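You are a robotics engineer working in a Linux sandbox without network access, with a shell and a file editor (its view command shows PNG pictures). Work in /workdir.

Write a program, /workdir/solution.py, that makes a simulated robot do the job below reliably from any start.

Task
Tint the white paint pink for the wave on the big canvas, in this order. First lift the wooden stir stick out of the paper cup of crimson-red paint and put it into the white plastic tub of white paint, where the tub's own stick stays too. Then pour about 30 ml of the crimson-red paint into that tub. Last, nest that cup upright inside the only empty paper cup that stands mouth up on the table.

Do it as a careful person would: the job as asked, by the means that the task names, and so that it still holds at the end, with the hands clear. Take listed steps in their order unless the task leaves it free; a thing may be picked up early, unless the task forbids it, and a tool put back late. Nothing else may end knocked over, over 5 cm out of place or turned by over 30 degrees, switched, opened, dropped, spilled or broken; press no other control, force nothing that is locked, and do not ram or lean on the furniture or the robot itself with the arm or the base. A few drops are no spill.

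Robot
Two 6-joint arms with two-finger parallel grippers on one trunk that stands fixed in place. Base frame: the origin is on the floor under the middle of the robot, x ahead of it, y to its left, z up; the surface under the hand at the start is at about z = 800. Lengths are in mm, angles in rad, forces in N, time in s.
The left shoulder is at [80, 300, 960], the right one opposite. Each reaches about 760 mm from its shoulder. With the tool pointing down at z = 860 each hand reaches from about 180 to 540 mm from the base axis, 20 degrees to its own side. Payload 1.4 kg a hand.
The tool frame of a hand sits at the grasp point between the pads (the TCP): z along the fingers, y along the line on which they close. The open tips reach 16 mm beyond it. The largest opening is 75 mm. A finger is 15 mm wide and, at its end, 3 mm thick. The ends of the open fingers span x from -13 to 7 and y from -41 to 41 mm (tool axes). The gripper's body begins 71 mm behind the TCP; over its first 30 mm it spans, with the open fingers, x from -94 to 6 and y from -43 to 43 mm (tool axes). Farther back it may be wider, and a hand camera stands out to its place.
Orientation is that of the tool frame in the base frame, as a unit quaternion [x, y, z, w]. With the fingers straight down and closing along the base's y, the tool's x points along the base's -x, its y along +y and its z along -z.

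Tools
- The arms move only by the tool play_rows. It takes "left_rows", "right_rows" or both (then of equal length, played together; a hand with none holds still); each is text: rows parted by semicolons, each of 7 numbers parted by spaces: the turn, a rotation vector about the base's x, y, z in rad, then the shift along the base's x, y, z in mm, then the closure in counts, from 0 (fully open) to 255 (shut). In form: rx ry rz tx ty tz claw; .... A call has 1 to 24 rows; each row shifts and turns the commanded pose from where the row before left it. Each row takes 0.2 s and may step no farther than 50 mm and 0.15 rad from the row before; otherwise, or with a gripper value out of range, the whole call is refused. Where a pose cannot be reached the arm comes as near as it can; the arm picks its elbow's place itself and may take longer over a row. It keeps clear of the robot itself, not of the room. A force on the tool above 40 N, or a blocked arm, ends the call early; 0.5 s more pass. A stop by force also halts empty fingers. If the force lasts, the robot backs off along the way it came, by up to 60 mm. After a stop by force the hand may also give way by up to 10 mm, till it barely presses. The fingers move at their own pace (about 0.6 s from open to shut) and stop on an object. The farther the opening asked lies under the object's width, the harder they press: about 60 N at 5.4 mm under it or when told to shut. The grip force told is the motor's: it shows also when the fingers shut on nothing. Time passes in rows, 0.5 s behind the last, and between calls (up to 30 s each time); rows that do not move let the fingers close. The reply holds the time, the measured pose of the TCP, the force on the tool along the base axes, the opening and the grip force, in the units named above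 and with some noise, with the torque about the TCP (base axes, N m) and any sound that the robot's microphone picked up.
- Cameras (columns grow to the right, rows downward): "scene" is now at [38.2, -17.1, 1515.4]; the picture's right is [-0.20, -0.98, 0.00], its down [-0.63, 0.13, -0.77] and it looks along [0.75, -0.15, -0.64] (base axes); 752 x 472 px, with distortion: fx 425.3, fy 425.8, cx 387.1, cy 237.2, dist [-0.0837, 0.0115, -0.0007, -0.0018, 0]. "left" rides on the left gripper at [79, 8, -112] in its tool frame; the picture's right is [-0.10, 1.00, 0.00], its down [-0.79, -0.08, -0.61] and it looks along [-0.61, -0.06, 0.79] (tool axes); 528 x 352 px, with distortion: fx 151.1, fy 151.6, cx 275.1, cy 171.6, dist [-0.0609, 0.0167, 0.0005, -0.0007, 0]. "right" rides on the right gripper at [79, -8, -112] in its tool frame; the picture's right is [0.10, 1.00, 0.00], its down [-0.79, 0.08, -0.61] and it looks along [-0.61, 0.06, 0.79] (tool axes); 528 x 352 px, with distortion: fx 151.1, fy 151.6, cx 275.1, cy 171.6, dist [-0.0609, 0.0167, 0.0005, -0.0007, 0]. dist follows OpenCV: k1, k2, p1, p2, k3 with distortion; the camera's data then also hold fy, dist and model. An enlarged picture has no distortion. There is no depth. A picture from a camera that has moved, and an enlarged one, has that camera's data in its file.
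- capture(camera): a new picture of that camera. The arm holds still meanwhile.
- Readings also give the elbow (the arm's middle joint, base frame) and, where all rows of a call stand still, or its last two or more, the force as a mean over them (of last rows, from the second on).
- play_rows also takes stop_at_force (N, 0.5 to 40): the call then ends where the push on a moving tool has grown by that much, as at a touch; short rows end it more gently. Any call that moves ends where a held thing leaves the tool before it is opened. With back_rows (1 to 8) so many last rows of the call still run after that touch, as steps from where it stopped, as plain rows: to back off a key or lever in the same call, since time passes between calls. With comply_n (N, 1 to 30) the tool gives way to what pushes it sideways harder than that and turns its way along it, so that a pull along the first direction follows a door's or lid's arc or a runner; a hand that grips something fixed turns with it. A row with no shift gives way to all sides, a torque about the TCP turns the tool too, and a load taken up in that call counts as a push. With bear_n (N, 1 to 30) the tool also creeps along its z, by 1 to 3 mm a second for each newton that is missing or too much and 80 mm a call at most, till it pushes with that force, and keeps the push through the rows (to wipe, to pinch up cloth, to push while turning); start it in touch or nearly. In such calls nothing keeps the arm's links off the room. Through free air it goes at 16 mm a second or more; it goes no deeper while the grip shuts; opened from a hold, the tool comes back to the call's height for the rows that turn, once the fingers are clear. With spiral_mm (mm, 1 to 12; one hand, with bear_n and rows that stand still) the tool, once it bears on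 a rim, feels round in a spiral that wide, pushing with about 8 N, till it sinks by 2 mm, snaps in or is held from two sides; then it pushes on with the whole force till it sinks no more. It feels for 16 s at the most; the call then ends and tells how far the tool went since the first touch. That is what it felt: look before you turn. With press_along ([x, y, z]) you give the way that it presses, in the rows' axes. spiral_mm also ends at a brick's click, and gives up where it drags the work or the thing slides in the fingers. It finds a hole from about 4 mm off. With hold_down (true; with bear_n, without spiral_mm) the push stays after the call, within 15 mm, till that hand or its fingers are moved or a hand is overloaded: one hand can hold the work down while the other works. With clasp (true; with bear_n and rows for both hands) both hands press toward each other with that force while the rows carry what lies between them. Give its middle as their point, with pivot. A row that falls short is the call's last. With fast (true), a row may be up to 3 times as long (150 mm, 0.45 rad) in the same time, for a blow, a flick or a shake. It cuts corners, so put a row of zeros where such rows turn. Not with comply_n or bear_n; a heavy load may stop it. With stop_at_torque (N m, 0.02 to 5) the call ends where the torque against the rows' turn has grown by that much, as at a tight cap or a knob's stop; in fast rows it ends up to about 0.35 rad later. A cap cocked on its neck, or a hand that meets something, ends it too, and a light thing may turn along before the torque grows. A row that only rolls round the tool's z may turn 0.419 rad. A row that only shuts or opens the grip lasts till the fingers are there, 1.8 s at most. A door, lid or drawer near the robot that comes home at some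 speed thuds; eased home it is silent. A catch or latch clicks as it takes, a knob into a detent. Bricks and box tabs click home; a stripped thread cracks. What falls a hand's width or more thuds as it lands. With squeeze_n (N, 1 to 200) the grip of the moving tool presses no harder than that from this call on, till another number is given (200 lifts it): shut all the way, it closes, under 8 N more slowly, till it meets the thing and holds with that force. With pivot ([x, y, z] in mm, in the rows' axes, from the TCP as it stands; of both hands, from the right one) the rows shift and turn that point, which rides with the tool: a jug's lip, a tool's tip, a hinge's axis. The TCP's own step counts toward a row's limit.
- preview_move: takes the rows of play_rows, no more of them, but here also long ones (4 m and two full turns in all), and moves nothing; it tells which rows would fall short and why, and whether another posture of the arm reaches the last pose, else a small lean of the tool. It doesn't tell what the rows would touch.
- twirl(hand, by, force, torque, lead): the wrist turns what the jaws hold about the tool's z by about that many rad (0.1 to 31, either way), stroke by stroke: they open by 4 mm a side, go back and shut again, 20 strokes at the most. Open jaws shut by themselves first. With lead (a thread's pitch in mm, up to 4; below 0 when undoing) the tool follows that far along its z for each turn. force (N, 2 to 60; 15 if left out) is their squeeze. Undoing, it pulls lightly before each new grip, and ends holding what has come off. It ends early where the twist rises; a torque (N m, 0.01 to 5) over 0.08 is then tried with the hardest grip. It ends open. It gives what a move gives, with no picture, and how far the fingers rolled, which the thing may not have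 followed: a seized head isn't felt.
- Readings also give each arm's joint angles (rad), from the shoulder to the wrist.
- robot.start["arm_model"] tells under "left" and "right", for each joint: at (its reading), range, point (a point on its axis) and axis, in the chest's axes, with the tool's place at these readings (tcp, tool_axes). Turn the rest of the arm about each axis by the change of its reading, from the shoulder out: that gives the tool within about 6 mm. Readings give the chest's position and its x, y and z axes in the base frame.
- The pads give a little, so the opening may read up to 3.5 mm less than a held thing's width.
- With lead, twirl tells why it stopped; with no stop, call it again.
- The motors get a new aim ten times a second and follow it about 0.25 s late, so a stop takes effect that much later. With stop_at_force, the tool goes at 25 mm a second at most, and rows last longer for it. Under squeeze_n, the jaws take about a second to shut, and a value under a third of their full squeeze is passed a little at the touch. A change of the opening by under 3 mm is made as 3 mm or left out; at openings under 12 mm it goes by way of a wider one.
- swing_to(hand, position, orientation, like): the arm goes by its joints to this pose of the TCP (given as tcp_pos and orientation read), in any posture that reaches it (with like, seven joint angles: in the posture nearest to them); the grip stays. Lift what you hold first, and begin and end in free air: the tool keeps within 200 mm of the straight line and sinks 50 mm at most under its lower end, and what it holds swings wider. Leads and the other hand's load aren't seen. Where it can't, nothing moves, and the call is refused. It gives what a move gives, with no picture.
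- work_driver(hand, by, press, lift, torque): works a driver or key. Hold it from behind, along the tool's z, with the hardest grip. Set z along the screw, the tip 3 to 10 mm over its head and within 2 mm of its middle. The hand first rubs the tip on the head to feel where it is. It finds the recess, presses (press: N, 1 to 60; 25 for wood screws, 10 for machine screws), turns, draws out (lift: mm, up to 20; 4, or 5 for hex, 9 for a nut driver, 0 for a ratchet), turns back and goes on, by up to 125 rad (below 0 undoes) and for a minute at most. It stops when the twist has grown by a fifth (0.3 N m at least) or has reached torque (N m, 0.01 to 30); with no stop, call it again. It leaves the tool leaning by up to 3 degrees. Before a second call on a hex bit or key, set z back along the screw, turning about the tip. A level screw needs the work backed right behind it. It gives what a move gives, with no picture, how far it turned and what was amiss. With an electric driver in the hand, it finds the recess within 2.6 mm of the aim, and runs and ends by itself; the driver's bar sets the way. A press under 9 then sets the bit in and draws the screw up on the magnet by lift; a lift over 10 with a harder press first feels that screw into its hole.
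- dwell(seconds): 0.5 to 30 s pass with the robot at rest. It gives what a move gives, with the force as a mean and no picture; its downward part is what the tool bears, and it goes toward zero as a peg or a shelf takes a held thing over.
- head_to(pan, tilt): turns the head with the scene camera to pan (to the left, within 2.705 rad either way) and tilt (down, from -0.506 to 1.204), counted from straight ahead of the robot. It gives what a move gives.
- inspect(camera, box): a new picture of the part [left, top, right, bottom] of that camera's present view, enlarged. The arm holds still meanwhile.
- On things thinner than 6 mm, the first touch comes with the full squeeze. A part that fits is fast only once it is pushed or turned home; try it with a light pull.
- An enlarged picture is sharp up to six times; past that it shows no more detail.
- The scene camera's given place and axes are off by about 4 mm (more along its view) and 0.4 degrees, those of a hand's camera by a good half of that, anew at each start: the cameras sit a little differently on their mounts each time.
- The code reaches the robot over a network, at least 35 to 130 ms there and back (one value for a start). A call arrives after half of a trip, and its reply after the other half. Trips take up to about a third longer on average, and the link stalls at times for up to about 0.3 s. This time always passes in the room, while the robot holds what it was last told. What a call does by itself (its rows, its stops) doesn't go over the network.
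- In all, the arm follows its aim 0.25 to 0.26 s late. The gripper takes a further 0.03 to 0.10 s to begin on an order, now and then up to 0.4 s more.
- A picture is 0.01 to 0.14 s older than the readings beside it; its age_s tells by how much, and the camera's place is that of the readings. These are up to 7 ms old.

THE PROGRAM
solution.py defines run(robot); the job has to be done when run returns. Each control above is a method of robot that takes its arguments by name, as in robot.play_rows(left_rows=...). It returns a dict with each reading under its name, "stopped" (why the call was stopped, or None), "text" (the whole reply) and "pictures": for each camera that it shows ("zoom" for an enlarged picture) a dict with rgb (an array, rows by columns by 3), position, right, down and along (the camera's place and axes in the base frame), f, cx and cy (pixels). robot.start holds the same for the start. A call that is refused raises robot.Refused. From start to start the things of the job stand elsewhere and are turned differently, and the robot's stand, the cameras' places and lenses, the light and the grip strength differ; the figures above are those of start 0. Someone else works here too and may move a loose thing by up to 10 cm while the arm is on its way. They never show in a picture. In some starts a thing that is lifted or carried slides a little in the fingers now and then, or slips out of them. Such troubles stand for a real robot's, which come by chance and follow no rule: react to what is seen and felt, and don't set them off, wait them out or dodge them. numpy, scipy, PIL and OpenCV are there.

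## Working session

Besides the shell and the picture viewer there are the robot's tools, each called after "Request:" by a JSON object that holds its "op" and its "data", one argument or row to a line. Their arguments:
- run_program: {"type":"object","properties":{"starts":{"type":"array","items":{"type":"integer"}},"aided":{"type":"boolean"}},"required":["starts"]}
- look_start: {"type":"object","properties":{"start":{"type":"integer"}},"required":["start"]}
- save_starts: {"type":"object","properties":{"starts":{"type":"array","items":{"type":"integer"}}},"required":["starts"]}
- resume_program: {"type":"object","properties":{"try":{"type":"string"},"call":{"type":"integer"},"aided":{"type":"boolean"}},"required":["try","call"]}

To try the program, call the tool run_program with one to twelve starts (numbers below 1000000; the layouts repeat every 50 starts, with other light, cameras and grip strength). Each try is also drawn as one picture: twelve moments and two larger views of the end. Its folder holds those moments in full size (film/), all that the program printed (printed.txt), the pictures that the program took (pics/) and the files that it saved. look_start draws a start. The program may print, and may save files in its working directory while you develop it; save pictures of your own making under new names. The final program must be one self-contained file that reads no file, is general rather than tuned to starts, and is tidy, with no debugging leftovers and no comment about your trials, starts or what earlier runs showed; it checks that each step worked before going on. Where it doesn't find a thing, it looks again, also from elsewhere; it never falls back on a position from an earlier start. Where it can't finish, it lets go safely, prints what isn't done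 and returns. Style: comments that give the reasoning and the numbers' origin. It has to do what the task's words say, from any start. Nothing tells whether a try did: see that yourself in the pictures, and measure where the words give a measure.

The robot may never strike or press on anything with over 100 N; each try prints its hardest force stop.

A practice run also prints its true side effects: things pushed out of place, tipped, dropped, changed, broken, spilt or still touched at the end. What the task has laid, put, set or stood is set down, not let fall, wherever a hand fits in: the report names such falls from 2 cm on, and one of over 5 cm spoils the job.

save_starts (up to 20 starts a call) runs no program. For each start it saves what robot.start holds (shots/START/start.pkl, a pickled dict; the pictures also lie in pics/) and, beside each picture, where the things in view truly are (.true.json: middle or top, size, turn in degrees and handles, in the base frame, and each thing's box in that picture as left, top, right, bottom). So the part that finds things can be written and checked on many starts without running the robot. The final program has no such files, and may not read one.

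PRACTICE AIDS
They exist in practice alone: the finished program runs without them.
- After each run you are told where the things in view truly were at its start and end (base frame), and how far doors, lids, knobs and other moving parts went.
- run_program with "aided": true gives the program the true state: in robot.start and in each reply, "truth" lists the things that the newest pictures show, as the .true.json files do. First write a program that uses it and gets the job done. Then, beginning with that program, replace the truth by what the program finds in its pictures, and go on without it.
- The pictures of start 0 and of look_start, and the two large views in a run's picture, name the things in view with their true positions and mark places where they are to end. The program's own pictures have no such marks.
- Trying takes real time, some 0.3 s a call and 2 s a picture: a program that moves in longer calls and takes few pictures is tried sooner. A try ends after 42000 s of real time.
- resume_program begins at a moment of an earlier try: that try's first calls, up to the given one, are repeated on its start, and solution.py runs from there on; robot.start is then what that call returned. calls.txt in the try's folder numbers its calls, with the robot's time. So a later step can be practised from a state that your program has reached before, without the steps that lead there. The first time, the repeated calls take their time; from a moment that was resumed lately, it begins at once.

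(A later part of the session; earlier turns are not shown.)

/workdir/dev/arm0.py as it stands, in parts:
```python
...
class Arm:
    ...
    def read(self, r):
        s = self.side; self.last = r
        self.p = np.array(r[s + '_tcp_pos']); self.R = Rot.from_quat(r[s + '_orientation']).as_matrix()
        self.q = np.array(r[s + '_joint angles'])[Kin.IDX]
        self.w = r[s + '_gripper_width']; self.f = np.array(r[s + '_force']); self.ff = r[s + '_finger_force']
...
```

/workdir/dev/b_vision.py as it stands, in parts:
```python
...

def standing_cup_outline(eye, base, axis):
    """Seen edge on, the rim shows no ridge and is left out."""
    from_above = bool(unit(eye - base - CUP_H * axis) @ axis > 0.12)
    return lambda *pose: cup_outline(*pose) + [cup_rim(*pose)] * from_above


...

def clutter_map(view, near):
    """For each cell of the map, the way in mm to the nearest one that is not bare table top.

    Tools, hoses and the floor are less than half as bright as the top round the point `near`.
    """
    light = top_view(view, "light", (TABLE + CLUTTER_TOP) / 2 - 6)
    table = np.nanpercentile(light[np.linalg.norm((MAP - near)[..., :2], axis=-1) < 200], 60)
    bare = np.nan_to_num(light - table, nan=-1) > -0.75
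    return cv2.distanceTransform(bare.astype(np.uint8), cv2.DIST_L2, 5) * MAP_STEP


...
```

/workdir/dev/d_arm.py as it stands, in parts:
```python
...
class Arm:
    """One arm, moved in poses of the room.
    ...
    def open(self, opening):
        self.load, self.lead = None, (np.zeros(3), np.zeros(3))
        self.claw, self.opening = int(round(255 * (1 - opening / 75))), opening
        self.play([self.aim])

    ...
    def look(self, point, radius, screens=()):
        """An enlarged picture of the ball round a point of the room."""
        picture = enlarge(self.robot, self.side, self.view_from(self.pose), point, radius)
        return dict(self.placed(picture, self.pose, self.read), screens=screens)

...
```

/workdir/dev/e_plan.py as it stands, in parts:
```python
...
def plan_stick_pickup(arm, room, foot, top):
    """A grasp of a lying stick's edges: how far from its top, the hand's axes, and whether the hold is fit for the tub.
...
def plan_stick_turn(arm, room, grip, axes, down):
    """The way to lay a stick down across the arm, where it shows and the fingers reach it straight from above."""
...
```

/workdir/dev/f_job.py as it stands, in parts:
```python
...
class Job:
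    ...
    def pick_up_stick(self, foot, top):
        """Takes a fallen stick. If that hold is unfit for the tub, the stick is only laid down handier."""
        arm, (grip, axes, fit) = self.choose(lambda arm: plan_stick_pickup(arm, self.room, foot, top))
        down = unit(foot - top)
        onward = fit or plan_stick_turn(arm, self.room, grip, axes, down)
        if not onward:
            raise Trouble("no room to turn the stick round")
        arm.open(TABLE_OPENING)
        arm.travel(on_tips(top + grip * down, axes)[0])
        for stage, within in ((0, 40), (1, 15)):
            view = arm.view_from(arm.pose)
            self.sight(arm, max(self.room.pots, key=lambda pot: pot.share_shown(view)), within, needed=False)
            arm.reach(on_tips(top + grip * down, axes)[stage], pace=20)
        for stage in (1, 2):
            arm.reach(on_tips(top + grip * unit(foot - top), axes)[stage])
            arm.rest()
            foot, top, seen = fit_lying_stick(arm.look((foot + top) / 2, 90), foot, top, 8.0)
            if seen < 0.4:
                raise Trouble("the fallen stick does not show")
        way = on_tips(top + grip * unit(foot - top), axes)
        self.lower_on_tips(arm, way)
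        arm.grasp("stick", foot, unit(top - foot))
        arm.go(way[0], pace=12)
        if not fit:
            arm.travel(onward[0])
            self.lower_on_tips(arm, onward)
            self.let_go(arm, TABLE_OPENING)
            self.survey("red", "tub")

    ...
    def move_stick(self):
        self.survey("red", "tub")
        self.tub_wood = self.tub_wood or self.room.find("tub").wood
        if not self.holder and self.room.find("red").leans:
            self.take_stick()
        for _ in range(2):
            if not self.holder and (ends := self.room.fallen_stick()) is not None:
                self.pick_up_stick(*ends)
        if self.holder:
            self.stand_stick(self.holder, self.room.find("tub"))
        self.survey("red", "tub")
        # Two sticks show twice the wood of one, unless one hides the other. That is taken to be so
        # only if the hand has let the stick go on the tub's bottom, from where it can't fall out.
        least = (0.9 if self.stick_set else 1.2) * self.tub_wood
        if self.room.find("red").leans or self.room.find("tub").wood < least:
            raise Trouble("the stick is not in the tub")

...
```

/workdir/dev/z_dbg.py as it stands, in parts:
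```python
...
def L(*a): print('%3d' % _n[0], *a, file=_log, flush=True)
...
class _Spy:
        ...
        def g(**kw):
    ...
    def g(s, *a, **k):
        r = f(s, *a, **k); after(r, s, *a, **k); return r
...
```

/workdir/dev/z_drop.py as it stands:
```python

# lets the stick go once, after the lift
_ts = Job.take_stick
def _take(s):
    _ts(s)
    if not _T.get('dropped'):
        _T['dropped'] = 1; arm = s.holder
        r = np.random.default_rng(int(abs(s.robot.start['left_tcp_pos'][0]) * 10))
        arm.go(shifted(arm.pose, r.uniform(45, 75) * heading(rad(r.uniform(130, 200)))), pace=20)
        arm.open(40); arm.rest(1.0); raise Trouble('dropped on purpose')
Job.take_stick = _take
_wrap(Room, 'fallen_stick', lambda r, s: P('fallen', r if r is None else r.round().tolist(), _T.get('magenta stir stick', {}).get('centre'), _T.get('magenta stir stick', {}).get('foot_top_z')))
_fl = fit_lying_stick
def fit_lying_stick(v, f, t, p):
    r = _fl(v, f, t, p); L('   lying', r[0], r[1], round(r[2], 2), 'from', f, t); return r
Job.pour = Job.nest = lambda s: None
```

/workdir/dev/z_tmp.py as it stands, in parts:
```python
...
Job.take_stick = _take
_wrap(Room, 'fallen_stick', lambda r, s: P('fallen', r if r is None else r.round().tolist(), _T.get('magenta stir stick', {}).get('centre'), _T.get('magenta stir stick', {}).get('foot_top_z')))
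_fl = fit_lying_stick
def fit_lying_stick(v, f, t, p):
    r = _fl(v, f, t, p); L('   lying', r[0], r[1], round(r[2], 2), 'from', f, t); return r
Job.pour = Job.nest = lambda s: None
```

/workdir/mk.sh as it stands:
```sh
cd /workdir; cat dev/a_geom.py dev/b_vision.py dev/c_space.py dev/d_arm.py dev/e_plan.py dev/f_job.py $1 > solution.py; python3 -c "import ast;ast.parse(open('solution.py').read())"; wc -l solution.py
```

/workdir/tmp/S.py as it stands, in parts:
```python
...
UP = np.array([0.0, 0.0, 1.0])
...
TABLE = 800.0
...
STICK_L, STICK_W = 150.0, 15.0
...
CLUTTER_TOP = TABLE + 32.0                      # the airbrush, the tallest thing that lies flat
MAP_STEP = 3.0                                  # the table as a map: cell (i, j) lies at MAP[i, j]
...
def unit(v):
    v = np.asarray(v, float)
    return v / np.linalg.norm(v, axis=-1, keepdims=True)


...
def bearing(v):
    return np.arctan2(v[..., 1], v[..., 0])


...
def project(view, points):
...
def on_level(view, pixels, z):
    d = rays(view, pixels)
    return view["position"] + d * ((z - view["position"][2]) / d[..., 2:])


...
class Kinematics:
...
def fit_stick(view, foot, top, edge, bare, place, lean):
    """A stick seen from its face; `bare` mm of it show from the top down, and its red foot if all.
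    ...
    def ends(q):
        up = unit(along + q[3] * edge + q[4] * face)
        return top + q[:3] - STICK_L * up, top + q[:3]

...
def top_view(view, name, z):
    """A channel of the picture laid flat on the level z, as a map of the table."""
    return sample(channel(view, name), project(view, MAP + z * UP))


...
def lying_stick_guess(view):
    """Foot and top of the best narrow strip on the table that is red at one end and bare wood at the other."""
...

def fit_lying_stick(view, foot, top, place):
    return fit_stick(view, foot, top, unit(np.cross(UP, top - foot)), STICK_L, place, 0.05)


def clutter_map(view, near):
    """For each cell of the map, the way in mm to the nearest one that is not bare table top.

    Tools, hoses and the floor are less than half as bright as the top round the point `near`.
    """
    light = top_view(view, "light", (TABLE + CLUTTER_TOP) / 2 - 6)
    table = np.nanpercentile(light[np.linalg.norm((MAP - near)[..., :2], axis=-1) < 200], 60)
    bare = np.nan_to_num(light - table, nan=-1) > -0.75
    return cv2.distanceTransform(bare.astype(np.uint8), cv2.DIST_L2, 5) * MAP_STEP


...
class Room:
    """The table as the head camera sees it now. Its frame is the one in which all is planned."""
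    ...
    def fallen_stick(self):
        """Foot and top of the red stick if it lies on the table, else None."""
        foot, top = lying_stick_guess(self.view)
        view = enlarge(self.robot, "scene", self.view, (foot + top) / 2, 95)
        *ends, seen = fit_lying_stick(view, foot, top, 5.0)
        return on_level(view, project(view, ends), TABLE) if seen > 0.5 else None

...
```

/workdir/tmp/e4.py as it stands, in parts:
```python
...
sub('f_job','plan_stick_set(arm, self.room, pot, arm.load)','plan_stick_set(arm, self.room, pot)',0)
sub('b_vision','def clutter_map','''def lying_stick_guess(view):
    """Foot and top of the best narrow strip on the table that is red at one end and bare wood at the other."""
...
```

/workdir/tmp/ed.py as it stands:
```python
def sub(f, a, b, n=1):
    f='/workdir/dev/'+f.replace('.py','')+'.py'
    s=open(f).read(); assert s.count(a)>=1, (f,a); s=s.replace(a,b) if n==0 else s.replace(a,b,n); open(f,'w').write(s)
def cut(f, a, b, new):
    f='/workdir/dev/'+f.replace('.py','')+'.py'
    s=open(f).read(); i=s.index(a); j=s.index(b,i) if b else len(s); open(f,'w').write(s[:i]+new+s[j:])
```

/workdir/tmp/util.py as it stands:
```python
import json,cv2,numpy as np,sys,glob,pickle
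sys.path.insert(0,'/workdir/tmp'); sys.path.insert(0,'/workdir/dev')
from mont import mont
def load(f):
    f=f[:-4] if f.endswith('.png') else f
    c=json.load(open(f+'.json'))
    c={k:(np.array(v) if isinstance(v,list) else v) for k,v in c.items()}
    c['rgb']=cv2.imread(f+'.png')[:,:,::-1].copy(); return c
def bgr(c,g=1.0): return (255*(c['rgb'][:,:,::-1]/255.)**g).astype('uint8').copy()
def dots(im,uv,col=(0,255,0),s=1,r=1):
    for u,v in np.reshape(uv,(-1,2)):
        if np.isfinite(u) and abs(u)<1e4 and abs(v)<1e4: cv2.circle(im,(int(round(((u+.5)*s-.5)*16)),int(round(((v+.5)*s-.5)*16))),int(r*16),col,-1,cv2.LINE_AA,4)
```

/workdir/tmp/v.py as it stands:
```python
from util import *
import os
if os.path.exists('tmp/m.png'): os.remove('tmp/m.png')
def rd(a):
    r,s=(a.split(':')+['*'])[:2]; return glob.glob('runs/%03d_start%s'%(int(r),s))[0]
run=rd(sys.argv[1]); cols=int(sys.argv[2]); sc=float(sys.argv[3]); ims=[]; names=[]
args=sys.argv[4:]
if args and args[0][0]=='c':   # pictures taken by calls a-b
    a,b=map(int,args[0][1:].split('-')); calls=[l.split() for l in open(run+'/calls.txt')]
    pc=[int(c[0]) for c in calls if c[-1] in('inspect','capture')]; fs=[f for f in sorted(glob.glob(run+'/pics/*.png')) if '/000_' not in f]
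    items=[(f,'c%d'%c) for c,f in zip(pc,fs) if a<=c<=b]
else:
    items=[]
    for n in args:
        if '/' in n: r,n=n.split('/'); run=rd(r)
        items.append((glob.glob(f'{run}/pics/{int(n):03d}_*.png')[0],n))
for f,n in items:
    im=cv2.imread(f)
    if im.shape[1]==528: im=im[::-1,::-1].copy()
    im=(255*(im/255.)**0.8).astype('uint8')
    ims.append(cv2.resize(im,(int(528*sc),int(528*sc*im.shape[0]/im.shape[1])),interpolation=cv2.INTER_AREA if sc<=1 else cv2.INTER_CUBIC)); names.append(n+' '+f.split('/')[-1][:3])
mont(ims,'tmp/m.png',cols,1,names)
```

View /workdir/tmp/m.png

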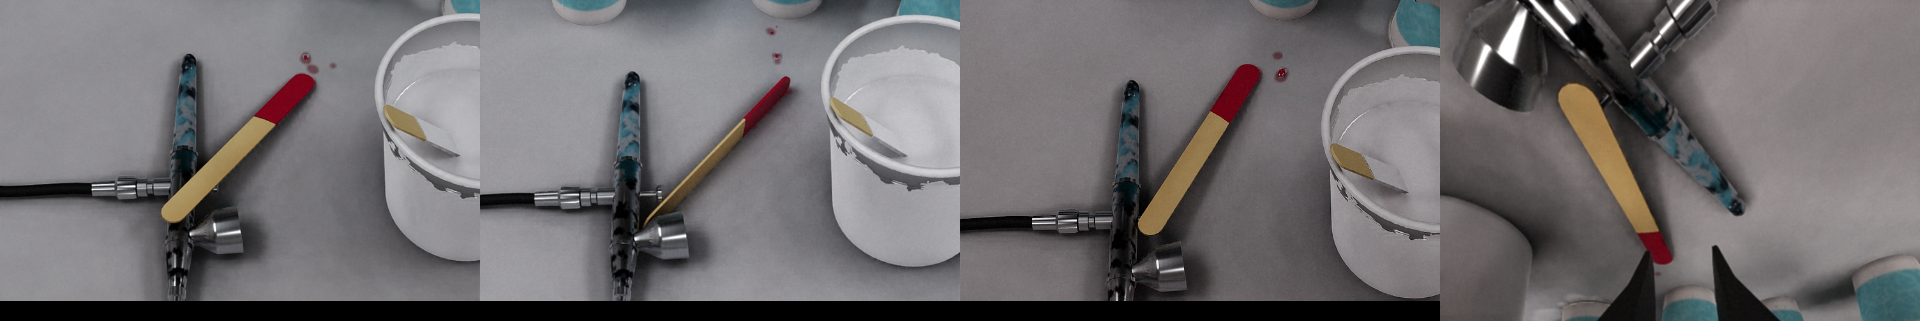

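```bash
cd /workdir/tmp; python3 - <<'E'
from ed import *
sub('b_vision','''def fit_lying_stick(view, foot, top, place):
    return fit_stick(view, foot, top, unit(np.cross(UP, top - foot)), STICK_L, place, 0.05)
''','''def fit_lying_stick(view, foot, top):
    """The stick that shows at these points of the table. Either end may rest on a tool, and so be nearer."""
    fits = []
    for heights in ((0, 0), (0, 12), (0, 24), (12, 0), (24, 0), (12, 12)):
        low, high = on_level(view, project(view, [foot, top]), TABLE + np.array(heights)[:, None])
        half = STICK_L / 2 * unit(high - low)
        fits.append(fit_stick(view, (low + high) / 2 - half, (low + high) / 2 + half, unit(np.cross(UP, half)),
                              STICK_L, 5.0, 0.05))
    return max(fits, key=lambda fit: fit[2])
''')
sub('b_vision','''    Tools, hoses and the floor are less than half as bright as the top round the point `near`.
    """
    light = top_view(view, "light", (TABLE + CLUTTER_TOP) / 2 - 6)
''','''    Tools, hoses and the floor are less than half as bright as the top round the point `near`. So is
    red paint, but that is flat.
    """
    light, red = (top_view(view, name, TABLE + 10) for name in ("light", "red"))
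''')
sub('b_vision','''    bare = np.nan_to_num(light - table, nan=-1) > -0.75
    return cv2.distanceTransform(bare.astype(np.uint8), cv2.DIST_L2, 5) * MAP_STEP''','''    paint = cv2.dilate((np.nan_to_num(red) > 0.7).astype(np.uint8), np.ones((3, 3)))
    bare = paint | (np.nan_to_num(light - table, nan=-1) > -0.75)
    return cv2.distanceTransform(bare, cv2.DIST_L2, 5) * MAP_STEP''')
sub('c_space','''        *ends, seen = fit_lying_stick(view, foot, top, 5.0)
        return on_level(view, project(view, ends), TABLE) if seen > 0.5 else None''','''        *ends, seen = fit_lying_stick(view, foot, top)
        if seen > 0.5:      # how far off it is shows poorly, but its lower end is down
            return on_level(view, project(view, ends), TABLE + np.array(ends)[:, 2:] - min(ends[0][2], ends[1][2]))''')
sub('f_job','''            foot, top, seen = fit_lying_stick(arm.look((foot + top) / 2, 90), foot, top, 8.0)
''','''            view = arm.look((foot + top) / 2, 100)
            foot, top, seen = fit_lying_stick(view, *lying_stick_guess(view))
''')
E
cd ..; export OMP_NUM_THREADS=1 OPENBLAS_NUM_THREADS=1; cat > tmp/pk.py <<'E'
from util import *
import os,time
os.system('cat dev/a_geom.py dev/b_vision.py dev/c_space.py dev/d_arm.py dev/e_plan.py dev/f_job.py > tmp/S.py')
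import S
from S import *
np.set_printoptions(suppress=True, precision=1, linewidth=200)
class Replay:
    def __init__(s, run, first, start):
        s.fs=[f for f in sorted(glob.glob(run+'/pics/*.png')) if int(f.split('/')[-1][:3])>=first]; s.start=start
    def capture(s,camera): return {'pictures':{'scene':load(s.fs.pop(0))}}
    def inspect(s,**k): return {'pictures':{'zoom':load(s.fs.pop(0))}}
for run in sorted(glob.glob('runs/06[123]_start*')):
    st=int(run.split('start')[1]); log=open(run+'/log.txt').read().split('\n')
    first=[int(f.split('/')[-1][:3]) for f in sorted(glob.glob(run+'/pics/*_scene.png')) if '/000_' not in f][1]
    start=pickle.load(open('shots/%d/start.pkl'%st,'rb'))
    r=Replay(run,first,start); room=Room(r); t=time.time(); ends=room.fallen_stick(); print(run,ends.round().tolist() if ends is not None else None, [l for l in log if 'fallen' in l][0].split(']]')[-1], '%.1fs'%(time.time()-t))
    if ends is None: continue
    foot,top=ends; down=unit(foot-top)
    for side in ('left','right'):
        arm=Arm(r,side); c,p=plan_stick_pickup(arm,room,foot,top)
        if p: print('  ',side,round(c,1),np.r_[p[0],np.degrees(bearing(p[1][:,2])),np.degrees(np.arcsin(-p[1][2,2])),p[2]], p and not p[2] and plan_stick_turn(arm,room,p[0],p[1],down) is not None)
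    # hand pictures
    calls=[l.split() for l in open(run+'/calls.txt')]
    pc=[int(x[0]) for x in calls if x[-1] in('inspect','capture')]; fs=dict(zip(pc,[f for f in sorted(glob.glob(run+'/pics/*.png')) if '/000_' not in f]))
    for l in [l for l in log if ' lying' in l][:4]:
        v=load(fs[int(l.split()[0])])
        if v['position'][2]<1300:
            f,t_,s=fit_lying_stick(v,*lying_stick_guess(v)); print('     hand',f,t_,round(s,2),'   was',l[13:70])
E
python3 tmp/pk.py
```

```text
runs/061_start25 [[522.0, -58.0, 800.0], [394.0, 23.0, 821.0]]  [461.0, -15.0, 810.0] [800.0, 821.0] 1.8s
   left 9.2 [ 70.  -32.3  68.    0. ] True
   right 9.1 [ 58.  -32.3  79.    0. ] True
     hand [519.  -57.6 807.2] [397.5  27.5 829.4] 0.96    was [513.1 -58.7 801. ] [392.   25.9 827.1] 0.96 from [522.3 
     hand [517.5 -60.5 806.8] [395.8  24.8 826.7] 0.95    was [511.1 -61.2 800.8] [389.8  23.6 825.3] 0.97 from [513.1 
runs/061_start33 [[654.0, -65.0, 800.0], [532.0, 23.0, 819.0]]  [594.0, -16.0, 811.0] [799.0, 823.0] 1.7s
   left 10.0 [ 94.  -35.8  46.    0. ] True
   right 11.7 [ 94.  -17.8  46.    0. ] True
runs/061_start5 [[630.0, 42.0, 803.0], [509.0, 131.0, 800.0]]  [568.0, 85.0, 814.0] [812.0, 817.0] 1.7s
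runs/061_start7 [[564.0, -36.0, 800.0], [428.0, 25.0, 819.0]]  [500.0, -2.0, 811.0] [799.0, 823.0] 1.8s
   left 10.3 [ 94.  -24.4  57.    0. ] True
   right 10.4 [ 94.  -24.4  57.    0. ] True
runs/062_start12 [[523.0, -57.0, 800.0], [374.0, -26.0, 801.0]]  [445.0, -44.0, 801.0] [800.0, 802.0] 1.7s
   left 10.4 [ 46.  -29.7  46.    0. ] True
   right 10.3 [ 46.  -29.7  79.    0. ] True
     hand [516.9 -52.5 796.9] [369.2 -26.  795.5] 1.0    was [519.6 -55.4 800.8] [372.  -28.8 798.4] 1.0 from [523.3 -
     hand [516.8 -52.5 796.5] [369.2 -25.8 795.6] 1.0    was [519.2 -54.3 800.9] [371.6 -27.6 798. ] 1.0 from [519.6 -
runs/062_start18 [[547.0, -20.0, 800.0], [400.0, 10.0, 807.0]]  [471.0, -9.0, 801.0] [800.0, 802.0] 1.7s
   left 9.2 [ 70.  -11.6  57.    0. ] True
   right 9.2 [ 70.  -11.6  57.    0. ] True
     hand [545.4 -26.8 813. ] [397.1  -4.2 813.9] 0.95    was [546.3 -26.7 801.1] [398.1  -4.1 805.8] 0.94 from [547.4 
     hand [544.3 -28.2 811.1] [396.   -5.6 810.9] 0.96    was [545.7 -29.1 799.7] [397.4  -6.5 803.5] 0.95 from [546.3 
runs/062_start33 [[658.0, -69.0, 800.0], [534.0, 8.0, 823.0]]  [598.0, -20.0, 801.0] [800.0, 802.0] 2.1s
   left 9.7 [ 82.  -31.7  46.    0. ] True
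   right 10.7 [ 82.  -13.7  46.    0. ] True
     hand [688.2 -91.8 806.8] [568.4  -2.2 817.8] 0.84    was [660.5 -65.4 798.4] [541.7  25.8 805.2] 0.83 from [657.5 
     hand [676.3 -86.3 813.1] [557.3   5.1 813.1] 0.83    was [664.3 -69.7 797.7] [545.6  21.9 804.1] 0.83 from [660.5 
runs/062_start7 [[559.0, -43.0, 800.0], [429.0, 31.0, 818.0]]  [498.0, -2.0, 811.0] [800.0, 823.0] 1.8s
   left 9.8 [ 94.  -29.8  57.    0. ] True
   right 10.1 [ 94.  -29.8  57.    0. ] True
     hand [558.6 -34.3 797.1] [433.3  41.  830.6] 0.98    was [554.5 -35.2 803.1] [428.5  41.1 831.6] 0.98 from [558.6 
     hand [559.3 -32.1 796.9] [433.2  43.  828.1] 0.98    was [553.9 -32.3 803.7] [427.7  44.  831. ] 0.99 from [554.5 
runs/063_start12 [[528.0, -53.0, 800.0], [383.0, -9.0, 801.0]]  [452.0, -33.0, 801.0] [800.0, 802.0] 1.8s
   left 8.6 [ 46. -17.  68.   0.] True
   right 8.6 [ 34. -17.  79.   0.] True
     hand [520.7 -50.4 798.3] [376.2 -10.9 805.7] 1.0    was [520.4 -49.3 799.7] [376.   -9.8 807.4] 1.0 from [528.3 -
     hand [519.9 -49.9 798. ] [375.3 -10.6 804.5] 1.0    was [519.6 -48.8 799.5] [375.   -9.5 806.3] 1.0 from [520.4 -
runs/063_start18 [[532.0, -45.0, 800.0], [400.0, 25.0, 818.0]]  [463.0, -14.0, 810.0] [800.0, 820.0] 2.0s
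   left 9.6 [ 82.  -27.8  68.    0. ] True
   right 9.6 [ 82.  -27.8  68.    0. ] True
     hand [528.  -51.8 815.6] [394.1  12.7 835.5] 0.98    was [544.6 -35.2 810.9] [410.8  32.4 808.7] 0.11 from [531.8 
     hand [529.3 -49.  815.5] [395.2  14.9 836.4] 1.0    was [530.8 -63.6 797.7] [412.8  29.  795.5] 0.2 from [531.8 -
runs/063_start33 None  50 fallen None [596.0, -23.0, 807.0] [800.0, 815.0] 2.1s
runs/063_start7 [[546.0, -51.0, 800.0], [426.0, 39.0, 822.0]]  [490.0, -3.0, 812.0] [800.0, 825.0] 1.8s
   left 10.2 [ 94.  -36.9  68.    0. ] True
   right 10.9 [ 94.  -36.9  57.    0. ] True
```

```bash
cd /workdir/tmp; python3 - <<'E'
from ed import *
cut('b_vision','def fit_lying_stick','def clutter_map','''def fit_lying_stick(view, *guesses):
    """Its foot and top and the share seen, from guesses of them; the first guess counts most.

    One end may rest on a tool. How far off the stick is shows poorly, but its other end is down.
    """
    fits = []
    for ends, heights in product(guesses, ((0, 0), (0, 12), (0, 24), (12, 0), (24, 0))):
        foot, top = on_level(view, project(view, ends), TABLE + np.c_[list(heights)])
        middle, half = (foot + top) / 2, STICK_L / 2 * unit(top - foot)
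        *ends, seen = fit_stick(view, middle - half, middle + half, unit(np.cross(UP, half)), STICK_L, 5.0, 0.05)
        heights = np.array(ends)[:, 2:]
        fits.append((*on_level(view, project(view, ends), TABLE + heights - heights.min()), seen))
    return max(fits, key=lambda fit: fit[2] - np.linalg.norm(np.subtract(fit[:2], guesses[0])) / 400)


''')
cut('c_space','''        *ends, seen = fit_lying_stick(view, foot, top)''','''    def standing''','''        *ends, seen = fit_lying_stick(view, (foot, top))
        return ends if seen > 0.5 else None

''')
sub('f_job','fit_lying_stick(view, *lying_stick_guess(view))','fit_lying_stick(view, (foot, top), lying_stick_guess(view))')
sub('f_job','if not self.holder and (ends := self.room.fallen_stick()) is not None:','if not self.holder and (ends := self.room.fallen_stick()):')
E
cd ..; sed -i 's/ends.round().tolist()/np.round(ends).tolist()/; s/fit_lying_stick(v,\*lying_stick_guess(v))/fit_lying_stick(v,(foot,top),lying_stick_guess(v))/' tmp/pk.py;  export OMP_NUM_THREADS=1 OPENBLAS_NUM_THREADS=1; python3 tmp/pk.py | grep -v -E "^   (left|right)"; grep -n "def fit_lying_stick" -A18 dev/b_vision.py | tail -6; grep -n "def fallen_stick" -A10 dev/c_space.py
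```

```text
runs/061_start25 [[522.0, -58.0, 800.0], [398.0, 23.0, 814.0]]  [461.0, -15.0, 810.0] [800.0, 821.0] 1.8s
     hand [527.4 -64.4 800. ] [399.8  24.6 822.2] 0.97    was [513.1 -58.7 801. ] [392.   25.9 827.1] 0.96 from [522.3 
     hand [526.9 -67.7 800. ] [398.8  21.8 820.3] 0.98    was [511.1 -61.2 800.8] [389.8  23.6 825.3] 0.97 from [513.1 
runs/061_start33 [[654.0, -65.0, 800.0], [538.0, 26.0, 813.0]]  [594.0, -16.0, 811.0] [799.0, 823.0] 1.7s
runs/061_start5 [[632.0, 42.0, 800.0], [509.0, 131.0, 800.0]]  [568.0, 85.0, 814.0] [812.0, 817.0] 1.9s
runs/061_start7 [[564.0, -36.0, 800.0], [428.0, 25.0, 818.0]]  [500.0, -2.0, 811.0] [799.0, 823.0] 1.8s
runs/062_start12 [[523.0, -57.0, 800.0], [375.0, -26.0, 801.0]]  [445.0, -44.0, 801.0] [800.0, 802.0] 1.7s
     hand [516.  -52.8 800.5] [371.8 -26.7 800. ] 1.0    was [519.6 -55.4 800.8] [372.  -28.8 798.4] 1.0 from [523.3 -
     hand [515.8 -52.8 800. ] [372.1 -26.7 800.1] 1.0    was [519.2 -54.3 800.9] [371.6 -27.6 798. ] 1.0 from [519.6 -
runs/062_start18 [[547.0, -20.0, 800.0], [400.0, 10.0, 807.0]]  [471.0, -9.0, 801.0] [800.0, 802.0] 1.8s
     hand [566.3 -33.5 800. ] [401.7  -7.8 802.8] 0.95    was [546.3 -26.7 801.1] [398.1  -4.1 805.8] 0.94 from [547.4 
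     hand [565.2 -33.6 800.2] [401.6  -8.7 800. ] 0.96    was [545.7 -29.1 799.7] [397.4  -6.5 803.5] 0.95 from [546.3 
runs/062_start33 [[658.0, -69.0, 800.0], [534.0, 8.0, 823.0]]  [598.0, -20.0, 801.0] [800.0, 802.0] 1.7s
     hand [ 703.1 -102.6  800.4] [558.3   8.3 800. ] 0.84    was [660.5 -65.4 798.4] [541.7  25.8 805.2] 0.83 from [657.5 
     hand [ 718.3 -118.   800.7] [565.6  -0.3 800. ] 0.83    was [664.3 -69.7 797.7] [545.6  21.9 804.1] 0.83 from [660.5 
runs/062_start7 [[559.0, -43.0, 800.0], [429.0, 31.0, 818.0]]  [498.0, -2.0, 811.0] [800.0, 823.0] 1.7s
     hand [555.  -31.9 800. ] [432.8  41.4 832.3] 0.98    was [554.5 -35.2 803.1] [428.5  41.1 831.6] 0.98 from [558.6 
     hand [554.3 -29.  800. ] [431.5  44.6 831.7] 0.99    was [553.9 -32.3 803.7] [427.7  44.  831. ] 0.99 from [554.5 
runs/063_start12 [[528.0, -53.0, 800.0], [383.0, -9.0, 801.0]]  [452.0, -33.0, 801.0] [800.0, 802.0] 1.7s
     hand [518.5 -49.8 800. ] [375.6 -10.8 807.3] 1.0    was [520.4 -49.3 799.7] [376.   -9.8 807.4] 1.0 from [528.3 -
     hand [516.9 -49.1 800. ] [374.5 -10.4 806.4] 1.0    was [519.6 -48.8 799.5] [375.   -9.5 806.3] 1.0 from [520.4 -
runs/063_start18 [[532.0, -45.0, 800.0], [400.0, 25.0, 818.0]]  [463.0, -14.0, 810.0] [800.0, 820.0] 1.6s
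     hand [547.6 -67.7 800. ] [397.3   3.6 820. ] 0.98    was [544.6 -35.2 810.9] [410.8  32.4 808.7] 0.11 from [531.8 
     hand [549.1 -64.3 800. ] [398.5   6.2 820.8] 1.0    was [530.8 -63.6 797.7] [412.8  29.  795.5] 0.2 from [531.8 -
runs/063_start33 None  50 fallen None [596.0, -23.0, 807.0] [800.0, 815.0] 1.7s
runs/063_start7 [[546.0, -51.0, 800.0], [426.0, 39.0, 822.0]]  [490.0, -3.0, 812.0] [800.0, 825.0] 1.7s
466-
467-
468-def clutter_map(view, near):
469-    """For each cell of the map, the way in mm to the nearest one that is not bare table top.
470-
471-    Tools, hoses and the floor are less than half as bright as the top round the point `near`. So is
130:    def fallen_stick(self):
131-        """Foot and top of the red stick if it lies on the table, else None."""
132-        foot, top = lying_stick_guess(self.view)
133-        view = enlarge(self.robot, "scene", self.view, (foot + top) / 2, 95)
134-        *ends, seen = fit_lying_stick(view, (foot, top))
135-        return ends if seen > 0.5 else None
136-
137-    def standing(self, but=None):
138-        """Distance functions of the canvas, the pots and their sticks."""
139-        things = [lambda p: to_block(to_rectangle(p, *self.canvas, CANVAS_SIZE), p[..., 2] - CANVAS_TOP)]
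140-        return things + [d for pot in self.pots if pot is not but for d in [pot.wall, *pot.sticks()]]
```

```bash
cd /workdir/tmp; python3 - <<'E'
from ed import *
cut('b_vision','def fit_lying_stick','def clutter_map','''def fit_lying_stick(view, *guesses):
    """Its foot and top and the share seen, from guesses of them, the likeliest first. An end may rest on a tool."""
    fits = []
    for ends, heights in product(guesses, ((0, 0), (0, 12), (0, 24), (12, 0), (24, 0))):
        foot, top = on_level(view, project(view, ends), TABLE + np.c_[list(heights)])
        middle, half = (foot + top) / 2, STICK_L / 2 * unit(top - foot)
        fits.append(fit_stick(view, middle - half, middle + half, unit(np.cross(UP, half)), STICK_L, 5.0, 0.05))
    return max(fits, key=lambda fit: fit[2] - np.linalg.norm(np.subtract(fit[:2], guesses[0])) / 400)


''')
sub('c_space','''        return ends if seen > 0.5 else None
''','''        # From so far its distance shows poorly, but its lower end is on the table.
        heights = np.array(ends)[:, 2:]
        return list(on_level(view, project(view, ends), TABLE + heights - heights.min())) if seen > 0.5 else None
''')
E
cd ..; python3 - <<'E'
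s=open('dev/z_drop.py').read()
s=s.replace("r if r is None else r.round().tolist()","r and np.round(r).tolist()").replace("def fit_lying_stick(v, f, t, p):","def fit_lying_stick(v, *g):").replace("r = _fl(v, f, t, p); L('   lying', r[0], r[1], round(r[2], 2), 'from', f, t)","r = _fl(v, *g); L('   lying', r[0], r[1], round(r[2], 2), 'from', *g[0])")
open('dev/z_drop.py','w').write(s)
E
cat dev/z_dbg.py dev/z_drop.py > dev/z_tmp.py; sh mk.sh dev/z_tmp.py
```

```text
1871 solution.py
```

Request:
{"op": "run_program", "data": {
  "starts": [7,18,29,36],
  "aided": true
}}

```text
start 7: the program ran to its end; ended at 192 s after 137 calls; force stops 0; side effects: none; picture: runs/064_start7/film.png
truly, at the start (base frame, mm): magenta stir stick middle [625.0, -62.0, 867.0], turned 148.0 degrees; white paint tub middle [460.0, -135.0, 854.0], turned 90.0 degrees; magenta paint cup middle [643.0, -73.0, 839.0], turned 90.0 degrees; empty paper cup middle [720.0, 124.0, 839.0], turned 159.0 degrees; white stir stick middle [457.0, -126.0, 861.0], turned 109.0 degrees; upturned paper cup middle [604.0, -178.0, 839.0], turned -50.0 degrees; airbrush middle [472.0, 42.0, 808.0], turned 179.0 degrees; airbrush trigger middle [462.0, 15.0, 811.0], slid to -0.0 (shut 0.0, open 3.0); blue stir stick middle [708.0, -18.0, 867.0], turned -173.0 degrees; large wet canvas middle [800.0, -450.0, 893.0], turned 90.0 degrees; blue paint cup middle [729.0, -16.0, 839.0], turned 90.0 degrees
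truly, at the end (base frame, mm): magenta stir stick middle [478.0, -142.0, 863.0], turned -73.0 degrees; white paint tub middle [460.0, -135.0, 854.0], turned 90.0 degrees; magenta paint cup middle [643.0, -73.0, 839.0], turned 90.0 degrees; empty paper cup middle [720.0, 124.0, 839.0], turned 159.0 degrees; white stir stick middle [457.0, -126.0, 861.0], turned 109.0 degrees; upturned paper cup middle [604.0, -178.0, 839.0], turned -50.0 degrees
truly, parts that move: airbrush trigger slides from 0 (shut) to 3 (open) mm: -0 at the start, -0 to -0 on the way, -0 at the end
Setback: dropped on purpose
Done: about 0 ml poured.
shut l 14.2 [597.2 -49.4 907.3] az-30 p25 F [0.8, -0.9, 0.4] dz -8.5
release stick [570.8 -53.9 898.4] tilt 36.9
TROUBLE 39 dropped on purpose
fallen [[551.0, -46.0, 800.0], [436.0, 47.0, 817.0]] [496.0, 4.0, 812.0] [799.0, 824.0]
shut l 14.0 [507.8   0.2 816.6] az-39 p56 F [-3.4, 2.5, 4.4] dz 14.9
release stick [267.7  19.  804.2] tilt 79.3
fallen [[261.0, 7.0, 811.0], [348.0, 132.0, 800.0]] [311.0, 72.0, 801.0] [800.0, 802.0]
shut l 14.0 [340.8 125.2 818.4] az-124 p78 F [-2.2, 2.4, 8.1] dz 16.9
release stick [ 473.3 -129.3  802.8] tilt 12.5
peak MB 211 limit (-1, -1) (-1, -1)

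start 18: the program ran to its end; ended at 264 s after 203 calls; force stops 0; side effects: magenta stick is still touched; picture: runs/064_start18/film.png
truly, at the start (base frame, mm): magenta stir stick middle [575.0, -62.0, 867.0], turned 148.0 degrees; white paint tub middle [410.0, -135.0, 854.0], turned 90.0 degrees; magenta paint cup middle [593.0, -73.0, 839.0], turned 90.0 degrees; empty paper cup middle [674.0, 94.0, 839.0], turned 152.0 degrees; white stir stick middle [407.0, -126.0, 861.0], turned 109.0 degrees; upturned paper cup middle [554.0, -178.0, 839.0], turned -50.0 degrees; airbrush middle [422.0, 42.0, 808.0], turned 179.0 degrees; airbrush trigger middle [412.0, 15.0, 811.0], slid to -0.0 (shut 0.0, open 3.0); large wet canvas middle [750.0, -450.0, 893.0], turned 90.0 degrees; blue stir stick middle [658.0, -18.0, 867.0], turned -173.0 degrees; blue paint cup middle [679.0, -16.0, 839.0], turned 90.0 degrees; upturned paper cup middle [554.0, -722.0, 839.0], turned -50.0 degrees
truly, at the end (base frame, mm): magenta stir stick middle [301.0, 428.0, 1000.0], turned 7.0 degrees; white paint tub middle [410.0, -135.0, 854.0], turned 90.0 degrees; magenta paint cup middle [593.0, -73.0, 839.0], turned 91.0 degrees; empty paper cup middle [674.0, 94.0, 839.0], turned 152.0 degrees; white stir stick middle [407.0, -126.0, 861.0], turned 109.0 degrees; upturned paper cup middle [554.0, -178.0, 839.0], turned -50.0 degrees; upturned paper cup middle [554.0, -722.0, 839.0], turned -50.0 degrees
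truly, parts that move: airbrush trigger slides from 0 (shut) to 3 (open) mm: -0 at the start, -0 to -0 on the way, -0 at the end
Setback: dropped on purpose
Setback: the tub is not where it was
Setback: the tub is not where it was
Setback: the tub is not where it was
Setback: the tub is not where it was
Setback: no clear way into the red cup
Setback: no clear way into the red cup
Setback: no clear way into the red cup
Not done: the stick is not in the tub; the paint is not poured; the cup is not nested
shut l 14.2 [548.7 -40.5 908.9] az-28 p25 F [-0.5, -0.2, 0.0] dz -9.2
release stick [524.7 -48.4 893. ] tilt 34.1
TROUBLE 40 dropped on purpose
fallen [[520.0, -32.0, 800.0], [388.0, 34.0, 816.0]] [450.0, -3.0, 811.0] [799.0, 823.0]
shut l 14.2 [466.2 -27.  814.3] az-26 p67 F [0.8, 0.4, 5.4] dz 16.6
release stick [356.4 136.5 798. ] tilt 77.8
fallen [[364.0, 157.0, 800.0], [245.0, 62.0, 802.0]] [302.0, 106.0, 801.0] [800.0, 802.0]
shut l 14.2 [250.5  63.8 812.9] az-138 p80 F [-1.9, 1.3, 8.7] dz 11.2
TROUBLE 116 the tub is not where it was
TROUBLE 133 the tub is not where it was
TROUBLE 150 the tub is not where it was
TROUBLE 167 the tub is not where it was
TROUBLE 179 no clear way into the red cup
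TROUBLE 191 no clear way into the red cup
TROUBLE 203 no clear way into the red cup
peak MB 212 limit (-1, -1) (-1, -1)

start 29: the program ran to its end; ended at 76 s after 82 calls; force stops 0; side effects: none; picture: runs/064_start29/film.png
truly, at the start (base frame, mm): magenta stir stick middle [675.0, -112.0, 867.0], turned 148.0 degrees; white paint tub middle [510.0, -185.0, 854.0], turned 90.0 degrees; magenta paint cup middle [693.0, -123.0, 839.0], turned 90.0 degrees; empty paper cup middle [766.0, 92.0, 839.0], turned -64.0 degrees; white stir stick middle [507.0, -176.0, 861.0], turned 109.0 degrees; upturned paper cup middle [654.0, -228.0, 839.0], turned -50.0 degrees; airbrush trigger middle [512.0, -35.0, 811.0], slid to -0.0 (shut 0.0, open 3.0); airbrush middle [522.0, -8.0, 808.0], turned 179.0 degrees; blue stir stick middle [758.0, -68.0, 867.0], turned -173.0 degrees
truly, at the end (base frame, mm): magenta stir stick middle [568.0, -35.0, 812.0], turned 143.0 degrees; white paint tub middle [510.0, -185.0, 854.0], turned 90.0 degrees; magenta paint cup middle [691.0, -126.0, 839.0], turned 83.0 degrees; empty paper cup middle [766.0, 92.0, 839.0], turned -64.0 degrees; white stir stick middle [507.0, -176.0, 861.0], turned 109.0 degrees; upturned paper cup middle [654.0, -228.0, 839.0], turned -50.0 degrees
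truly, parts that move: airbrush trigger slides from 0 (shut) to 3 (open) mm: -0 at the start, -0 to -0 on the way, -0 at the end
Setback: dropped on purpose
Setback: no arm has a clear way
Setback: no arm has a clear way
Setback: no arm has a clear way
Setback: no arm has a clear way
Not done: the stick is not in the tub; the paint is not poured; the cup is not nested
shut l 14.3 [ 643.5 -104.7  908.9] az-32 p20 F [-6.3, 4.3, 0.0] dz 8.3
release stick [641.1 -92.6 890.4] tilt 34.2
TROUBLE 37 dropped on purpose
fallen [[624.0, -87.0, 800.0], [507.0, 3.0, 819.0]] [568.0, -35.0, 812.0] [800.0, 824.0]
TROUBLE 47 no arm has a clear way
fallen [[624.0, -87.0, 800.0], [507.0, 3.0, 819.0]] [568.0, -35.0, 812.0] [800.0, 824.0]
TROUBLE 56 no arm has a clear way
fallen [[624.0, -87.0, 800.0], [507.0, 3.0, 819.0]] [568.0, -35.0, 812.0] [800.0, 824.0]
TROUBLE 65 no arm has a clear way
fallen [[624.0, -87.0, 800.0], [507.0, 3.0, 819.0]] [568.0, -35.0, 812.0] [800.0, 824.0]
TROUBLE 74 no arm has a clear way
peak MB 212 limit (-1, -1) (-1, -1)

start 36: the program ran to its end; ended at 266 s after 183 calls; force stops 0; side effects: none; picture: runs/064_start36/film.png
truly, at the start (base frame, mm): magenta stir stick middle [625.0, -62.0, 867.0], turned 148.0 degrees; white paint tub middle [460.0, -135.0, 854.0], turned 90.0 degrees; magenta paint cup middle [643.0, -73.0, 839.0], turned 90.0 degrees; empty paper cup middle [691.0, 99.0, 839.0], turned -177.0 degrees; white stir stick middle [457.0, -126.0, 861.0], turned 109.0 degrees; upturned paper cup middle [604.0, -178.0, 839.0], turned -50.0 degrees; airbrush middle [472.0, 42.0, 808.0], turned 179.0 degrees; airbrush trigger middle [462.0, 15.0, 811.0], slid to -0.0 (shut 0.0, open 3.0); blue stir stick middle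 [708.0, -18.0, 867.0], turned -173.0 degrees; large wet canvas middle [800.0, -450.0, 893.0], turned 90.0 degrees; blue paint cup middle [729.0, -16.0, 839.0], turned 90.0 degrees
truly, at the end (base frame, mm): magenta stir stick middle [475.0, -145.0, 863.0], turned -87.0 degrees; white paint tub middle [460.0, -135.0, 854.0], turned 90.0 degrees; magenta paint cup middle [643.0, -73.0, 839.0], turned 91.0 degrees; empty paper cup middle [691.0, 99.0, 839.0], turned -177.0 degrees; white stir stick middle [457.0, -127.0, 861.0], turned 109.0 degrees; upturned paper cup middle [604.0, -178.0, 839.0], turned -50.0 degrees
truly, parts that move: airbrush trigger slides from 0 (shut) to 3 (open) mm: -0 at the start, -0 to -0 on the way, -0 at the end
Setback: dropped on purpose
Setback: stopped in row 7 (left hand): the held thing left the tool; the commanded pose is now the measured one
Setback: the empty cup was moved
Done: about 0 ml poured.
shut l 14.1 [608.4 -46.3 906.8] az-30 p25 F [3.4, -1.9, -0.5] dz -7.1
release stick [599.  -67.5 892.6] tilt 35.7
TROUBLE 39 dropped on purpose
fallen [[577.0, -68.0, 800.0], [445.0, 6.0, 803.0]] [506.0, -32.0, 801.0] [800.0, 802.0]
shut l 14.1 [504.1 -10.4 816.5] az-29 p67 F [-3.1, 1.6, 5.4] dz 20.1
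STOPPED stopped in row 7 (left hand): the held thing left the tool; the commanded pose is now the measured one
TROUBLE 70 stopped in row 7 (left hand): the held thing left the tool; the commanded pose is now the measured one
release stick [584.  -62.3 842.6] tilt 84.0
fallen [[583.0, -61.0, 800.0], [448.0, 3.0, 811.0]] [510.0, -28.0, 801.0] [800.0, 802.0]
shut l 14.1 [506.1 -10.8 816.9] az-26 p56 F [-3.2, 1.3, 5.0] dz 21.6
release stick [269.9  13.8 788.9] tilt 84.7
fallen [[273.0, 11.0, 810.0], [336.0, 149.0, 800.0]] [301.0, 78.0, 801.0] [800.0, 802.0]
TROUBLE 127 the empty cup was moved
fallen [[273.0, 11.0, 810.0], [336.0, 149.0, 800.0]] [301.0, 78.0, 801.0] [800.0, 802.0]
shut l 14.1 [333.4 147.7 816.2] az65 p79 F [0.3, 0.3, 11.4] dz 16.3
release stick [ 479.4 -117.4  807. ] tilt 20.1
peak MB 212 limit (-1, -1) (-1, -1)
```

```bash
cd /workdir; awk '$1>=92 && $1<=118' runs/064_start18/log.txt | cut -c1-190 | grep -v survey; python3 tmp/v.py 64:18 4 0.8 c108-116
```

```text
 94   sight [ 12.3  -0.6 -12.4] ax [ 0.7 -2.2] off [-9.6 -3.  -4.8] twist [ 1.4 -0.  -0. ] tcp-base [-166.9  213.   161.1]
 95 reach l [260.5  74.2 906.9] az-141 p79 miss [-0.9 -0.3 -0. ] tw [-0.1 -0.1 -0.1] lead [ 0.8 -0.7  0.2] slack 87
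 97   sight [1.2 2.1 0.5] ax [0.1 0.1] off [-10.9  -5.3  -5.2] twist [ 1.5 -0.1 -0. ] tcp-base [-153.9  202.9  106.3]
 98 reach l [260.5  74.2 861.9] az-141 p79 miss [-0.3 -0.  -0.4] tw [ 0.1 -0.2  0. ] lead [ 0.8 -0.7  0.2] slack 85
 99 reach l [260.5  74.2 861.9] az-141 p79 miss [-1.5  0.1 -0.5] tw [0.1 0.2 0.1] lead [ 0.8 -0.7  0.2] slack 86
101    lying [346.4 154.5 799.6] [236.8  52.2 803.7] 1.0 from [363.8 156.7 800. ] [245.5  62.3 802. ]
102 reach l [250.6  65.4 841.9] az-141 p79 miss [-0.6 -0.2  1. ] tw [-0.3  0.2 -0.1] lead [ 0.8 -0.7  0.2] slack 93
104    weak fit_stick 0.78
104    lying [345.2 153.4 798.5] [235.3  51.4 803.6] 1.0 from [346.4 154.5 799.6] [236.8  52.2 803.7]
105 reach l [249.2  64.6 841.9] az-141 p79 miss [ 0.1  1.  -0.1] tw [-0.   0.1 -0.1] lead [ 0.8 -0.7  0.2] slack 94
107    TRUTH magenta stir stick [305.0, 102.0, 801.0] -144.0 0 [800.0, 802.0]
108 shut l 14.2 [250.5  63.8 812.9] az-138 p80 F [-1.9, 1.3, 8.7] dz 11.2
109    TRUTH magenta stir stick [301.0, 102.0, 893.0] -144.0 1 [892.0, 894.0]
110   load stick [123.1  -2.5  -5.8] [0.7 9.6] w 14.0
111    TRUTH magenta stir stick [302.0, 101.0, 950.0] -144.0 1 [949.0, 951.0]
112    TRUTH magenta stir stick [336.0, 57.0, 972.0] -111.0 36 [930.0, 1014.0]
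113    TRUTH magenta stir stick [382.0, -7.0, 1006.0] -64.0 67 [936.0, 1076.0]
116    weak fit_round 0.4
116 TROUBLE 116 the tub is not where it was
117 shut l 14.0 [ 364.3  -19.7 1061.9] az-56 p11 F [-0.4, 1.1, 1.5] dz 3.7
```

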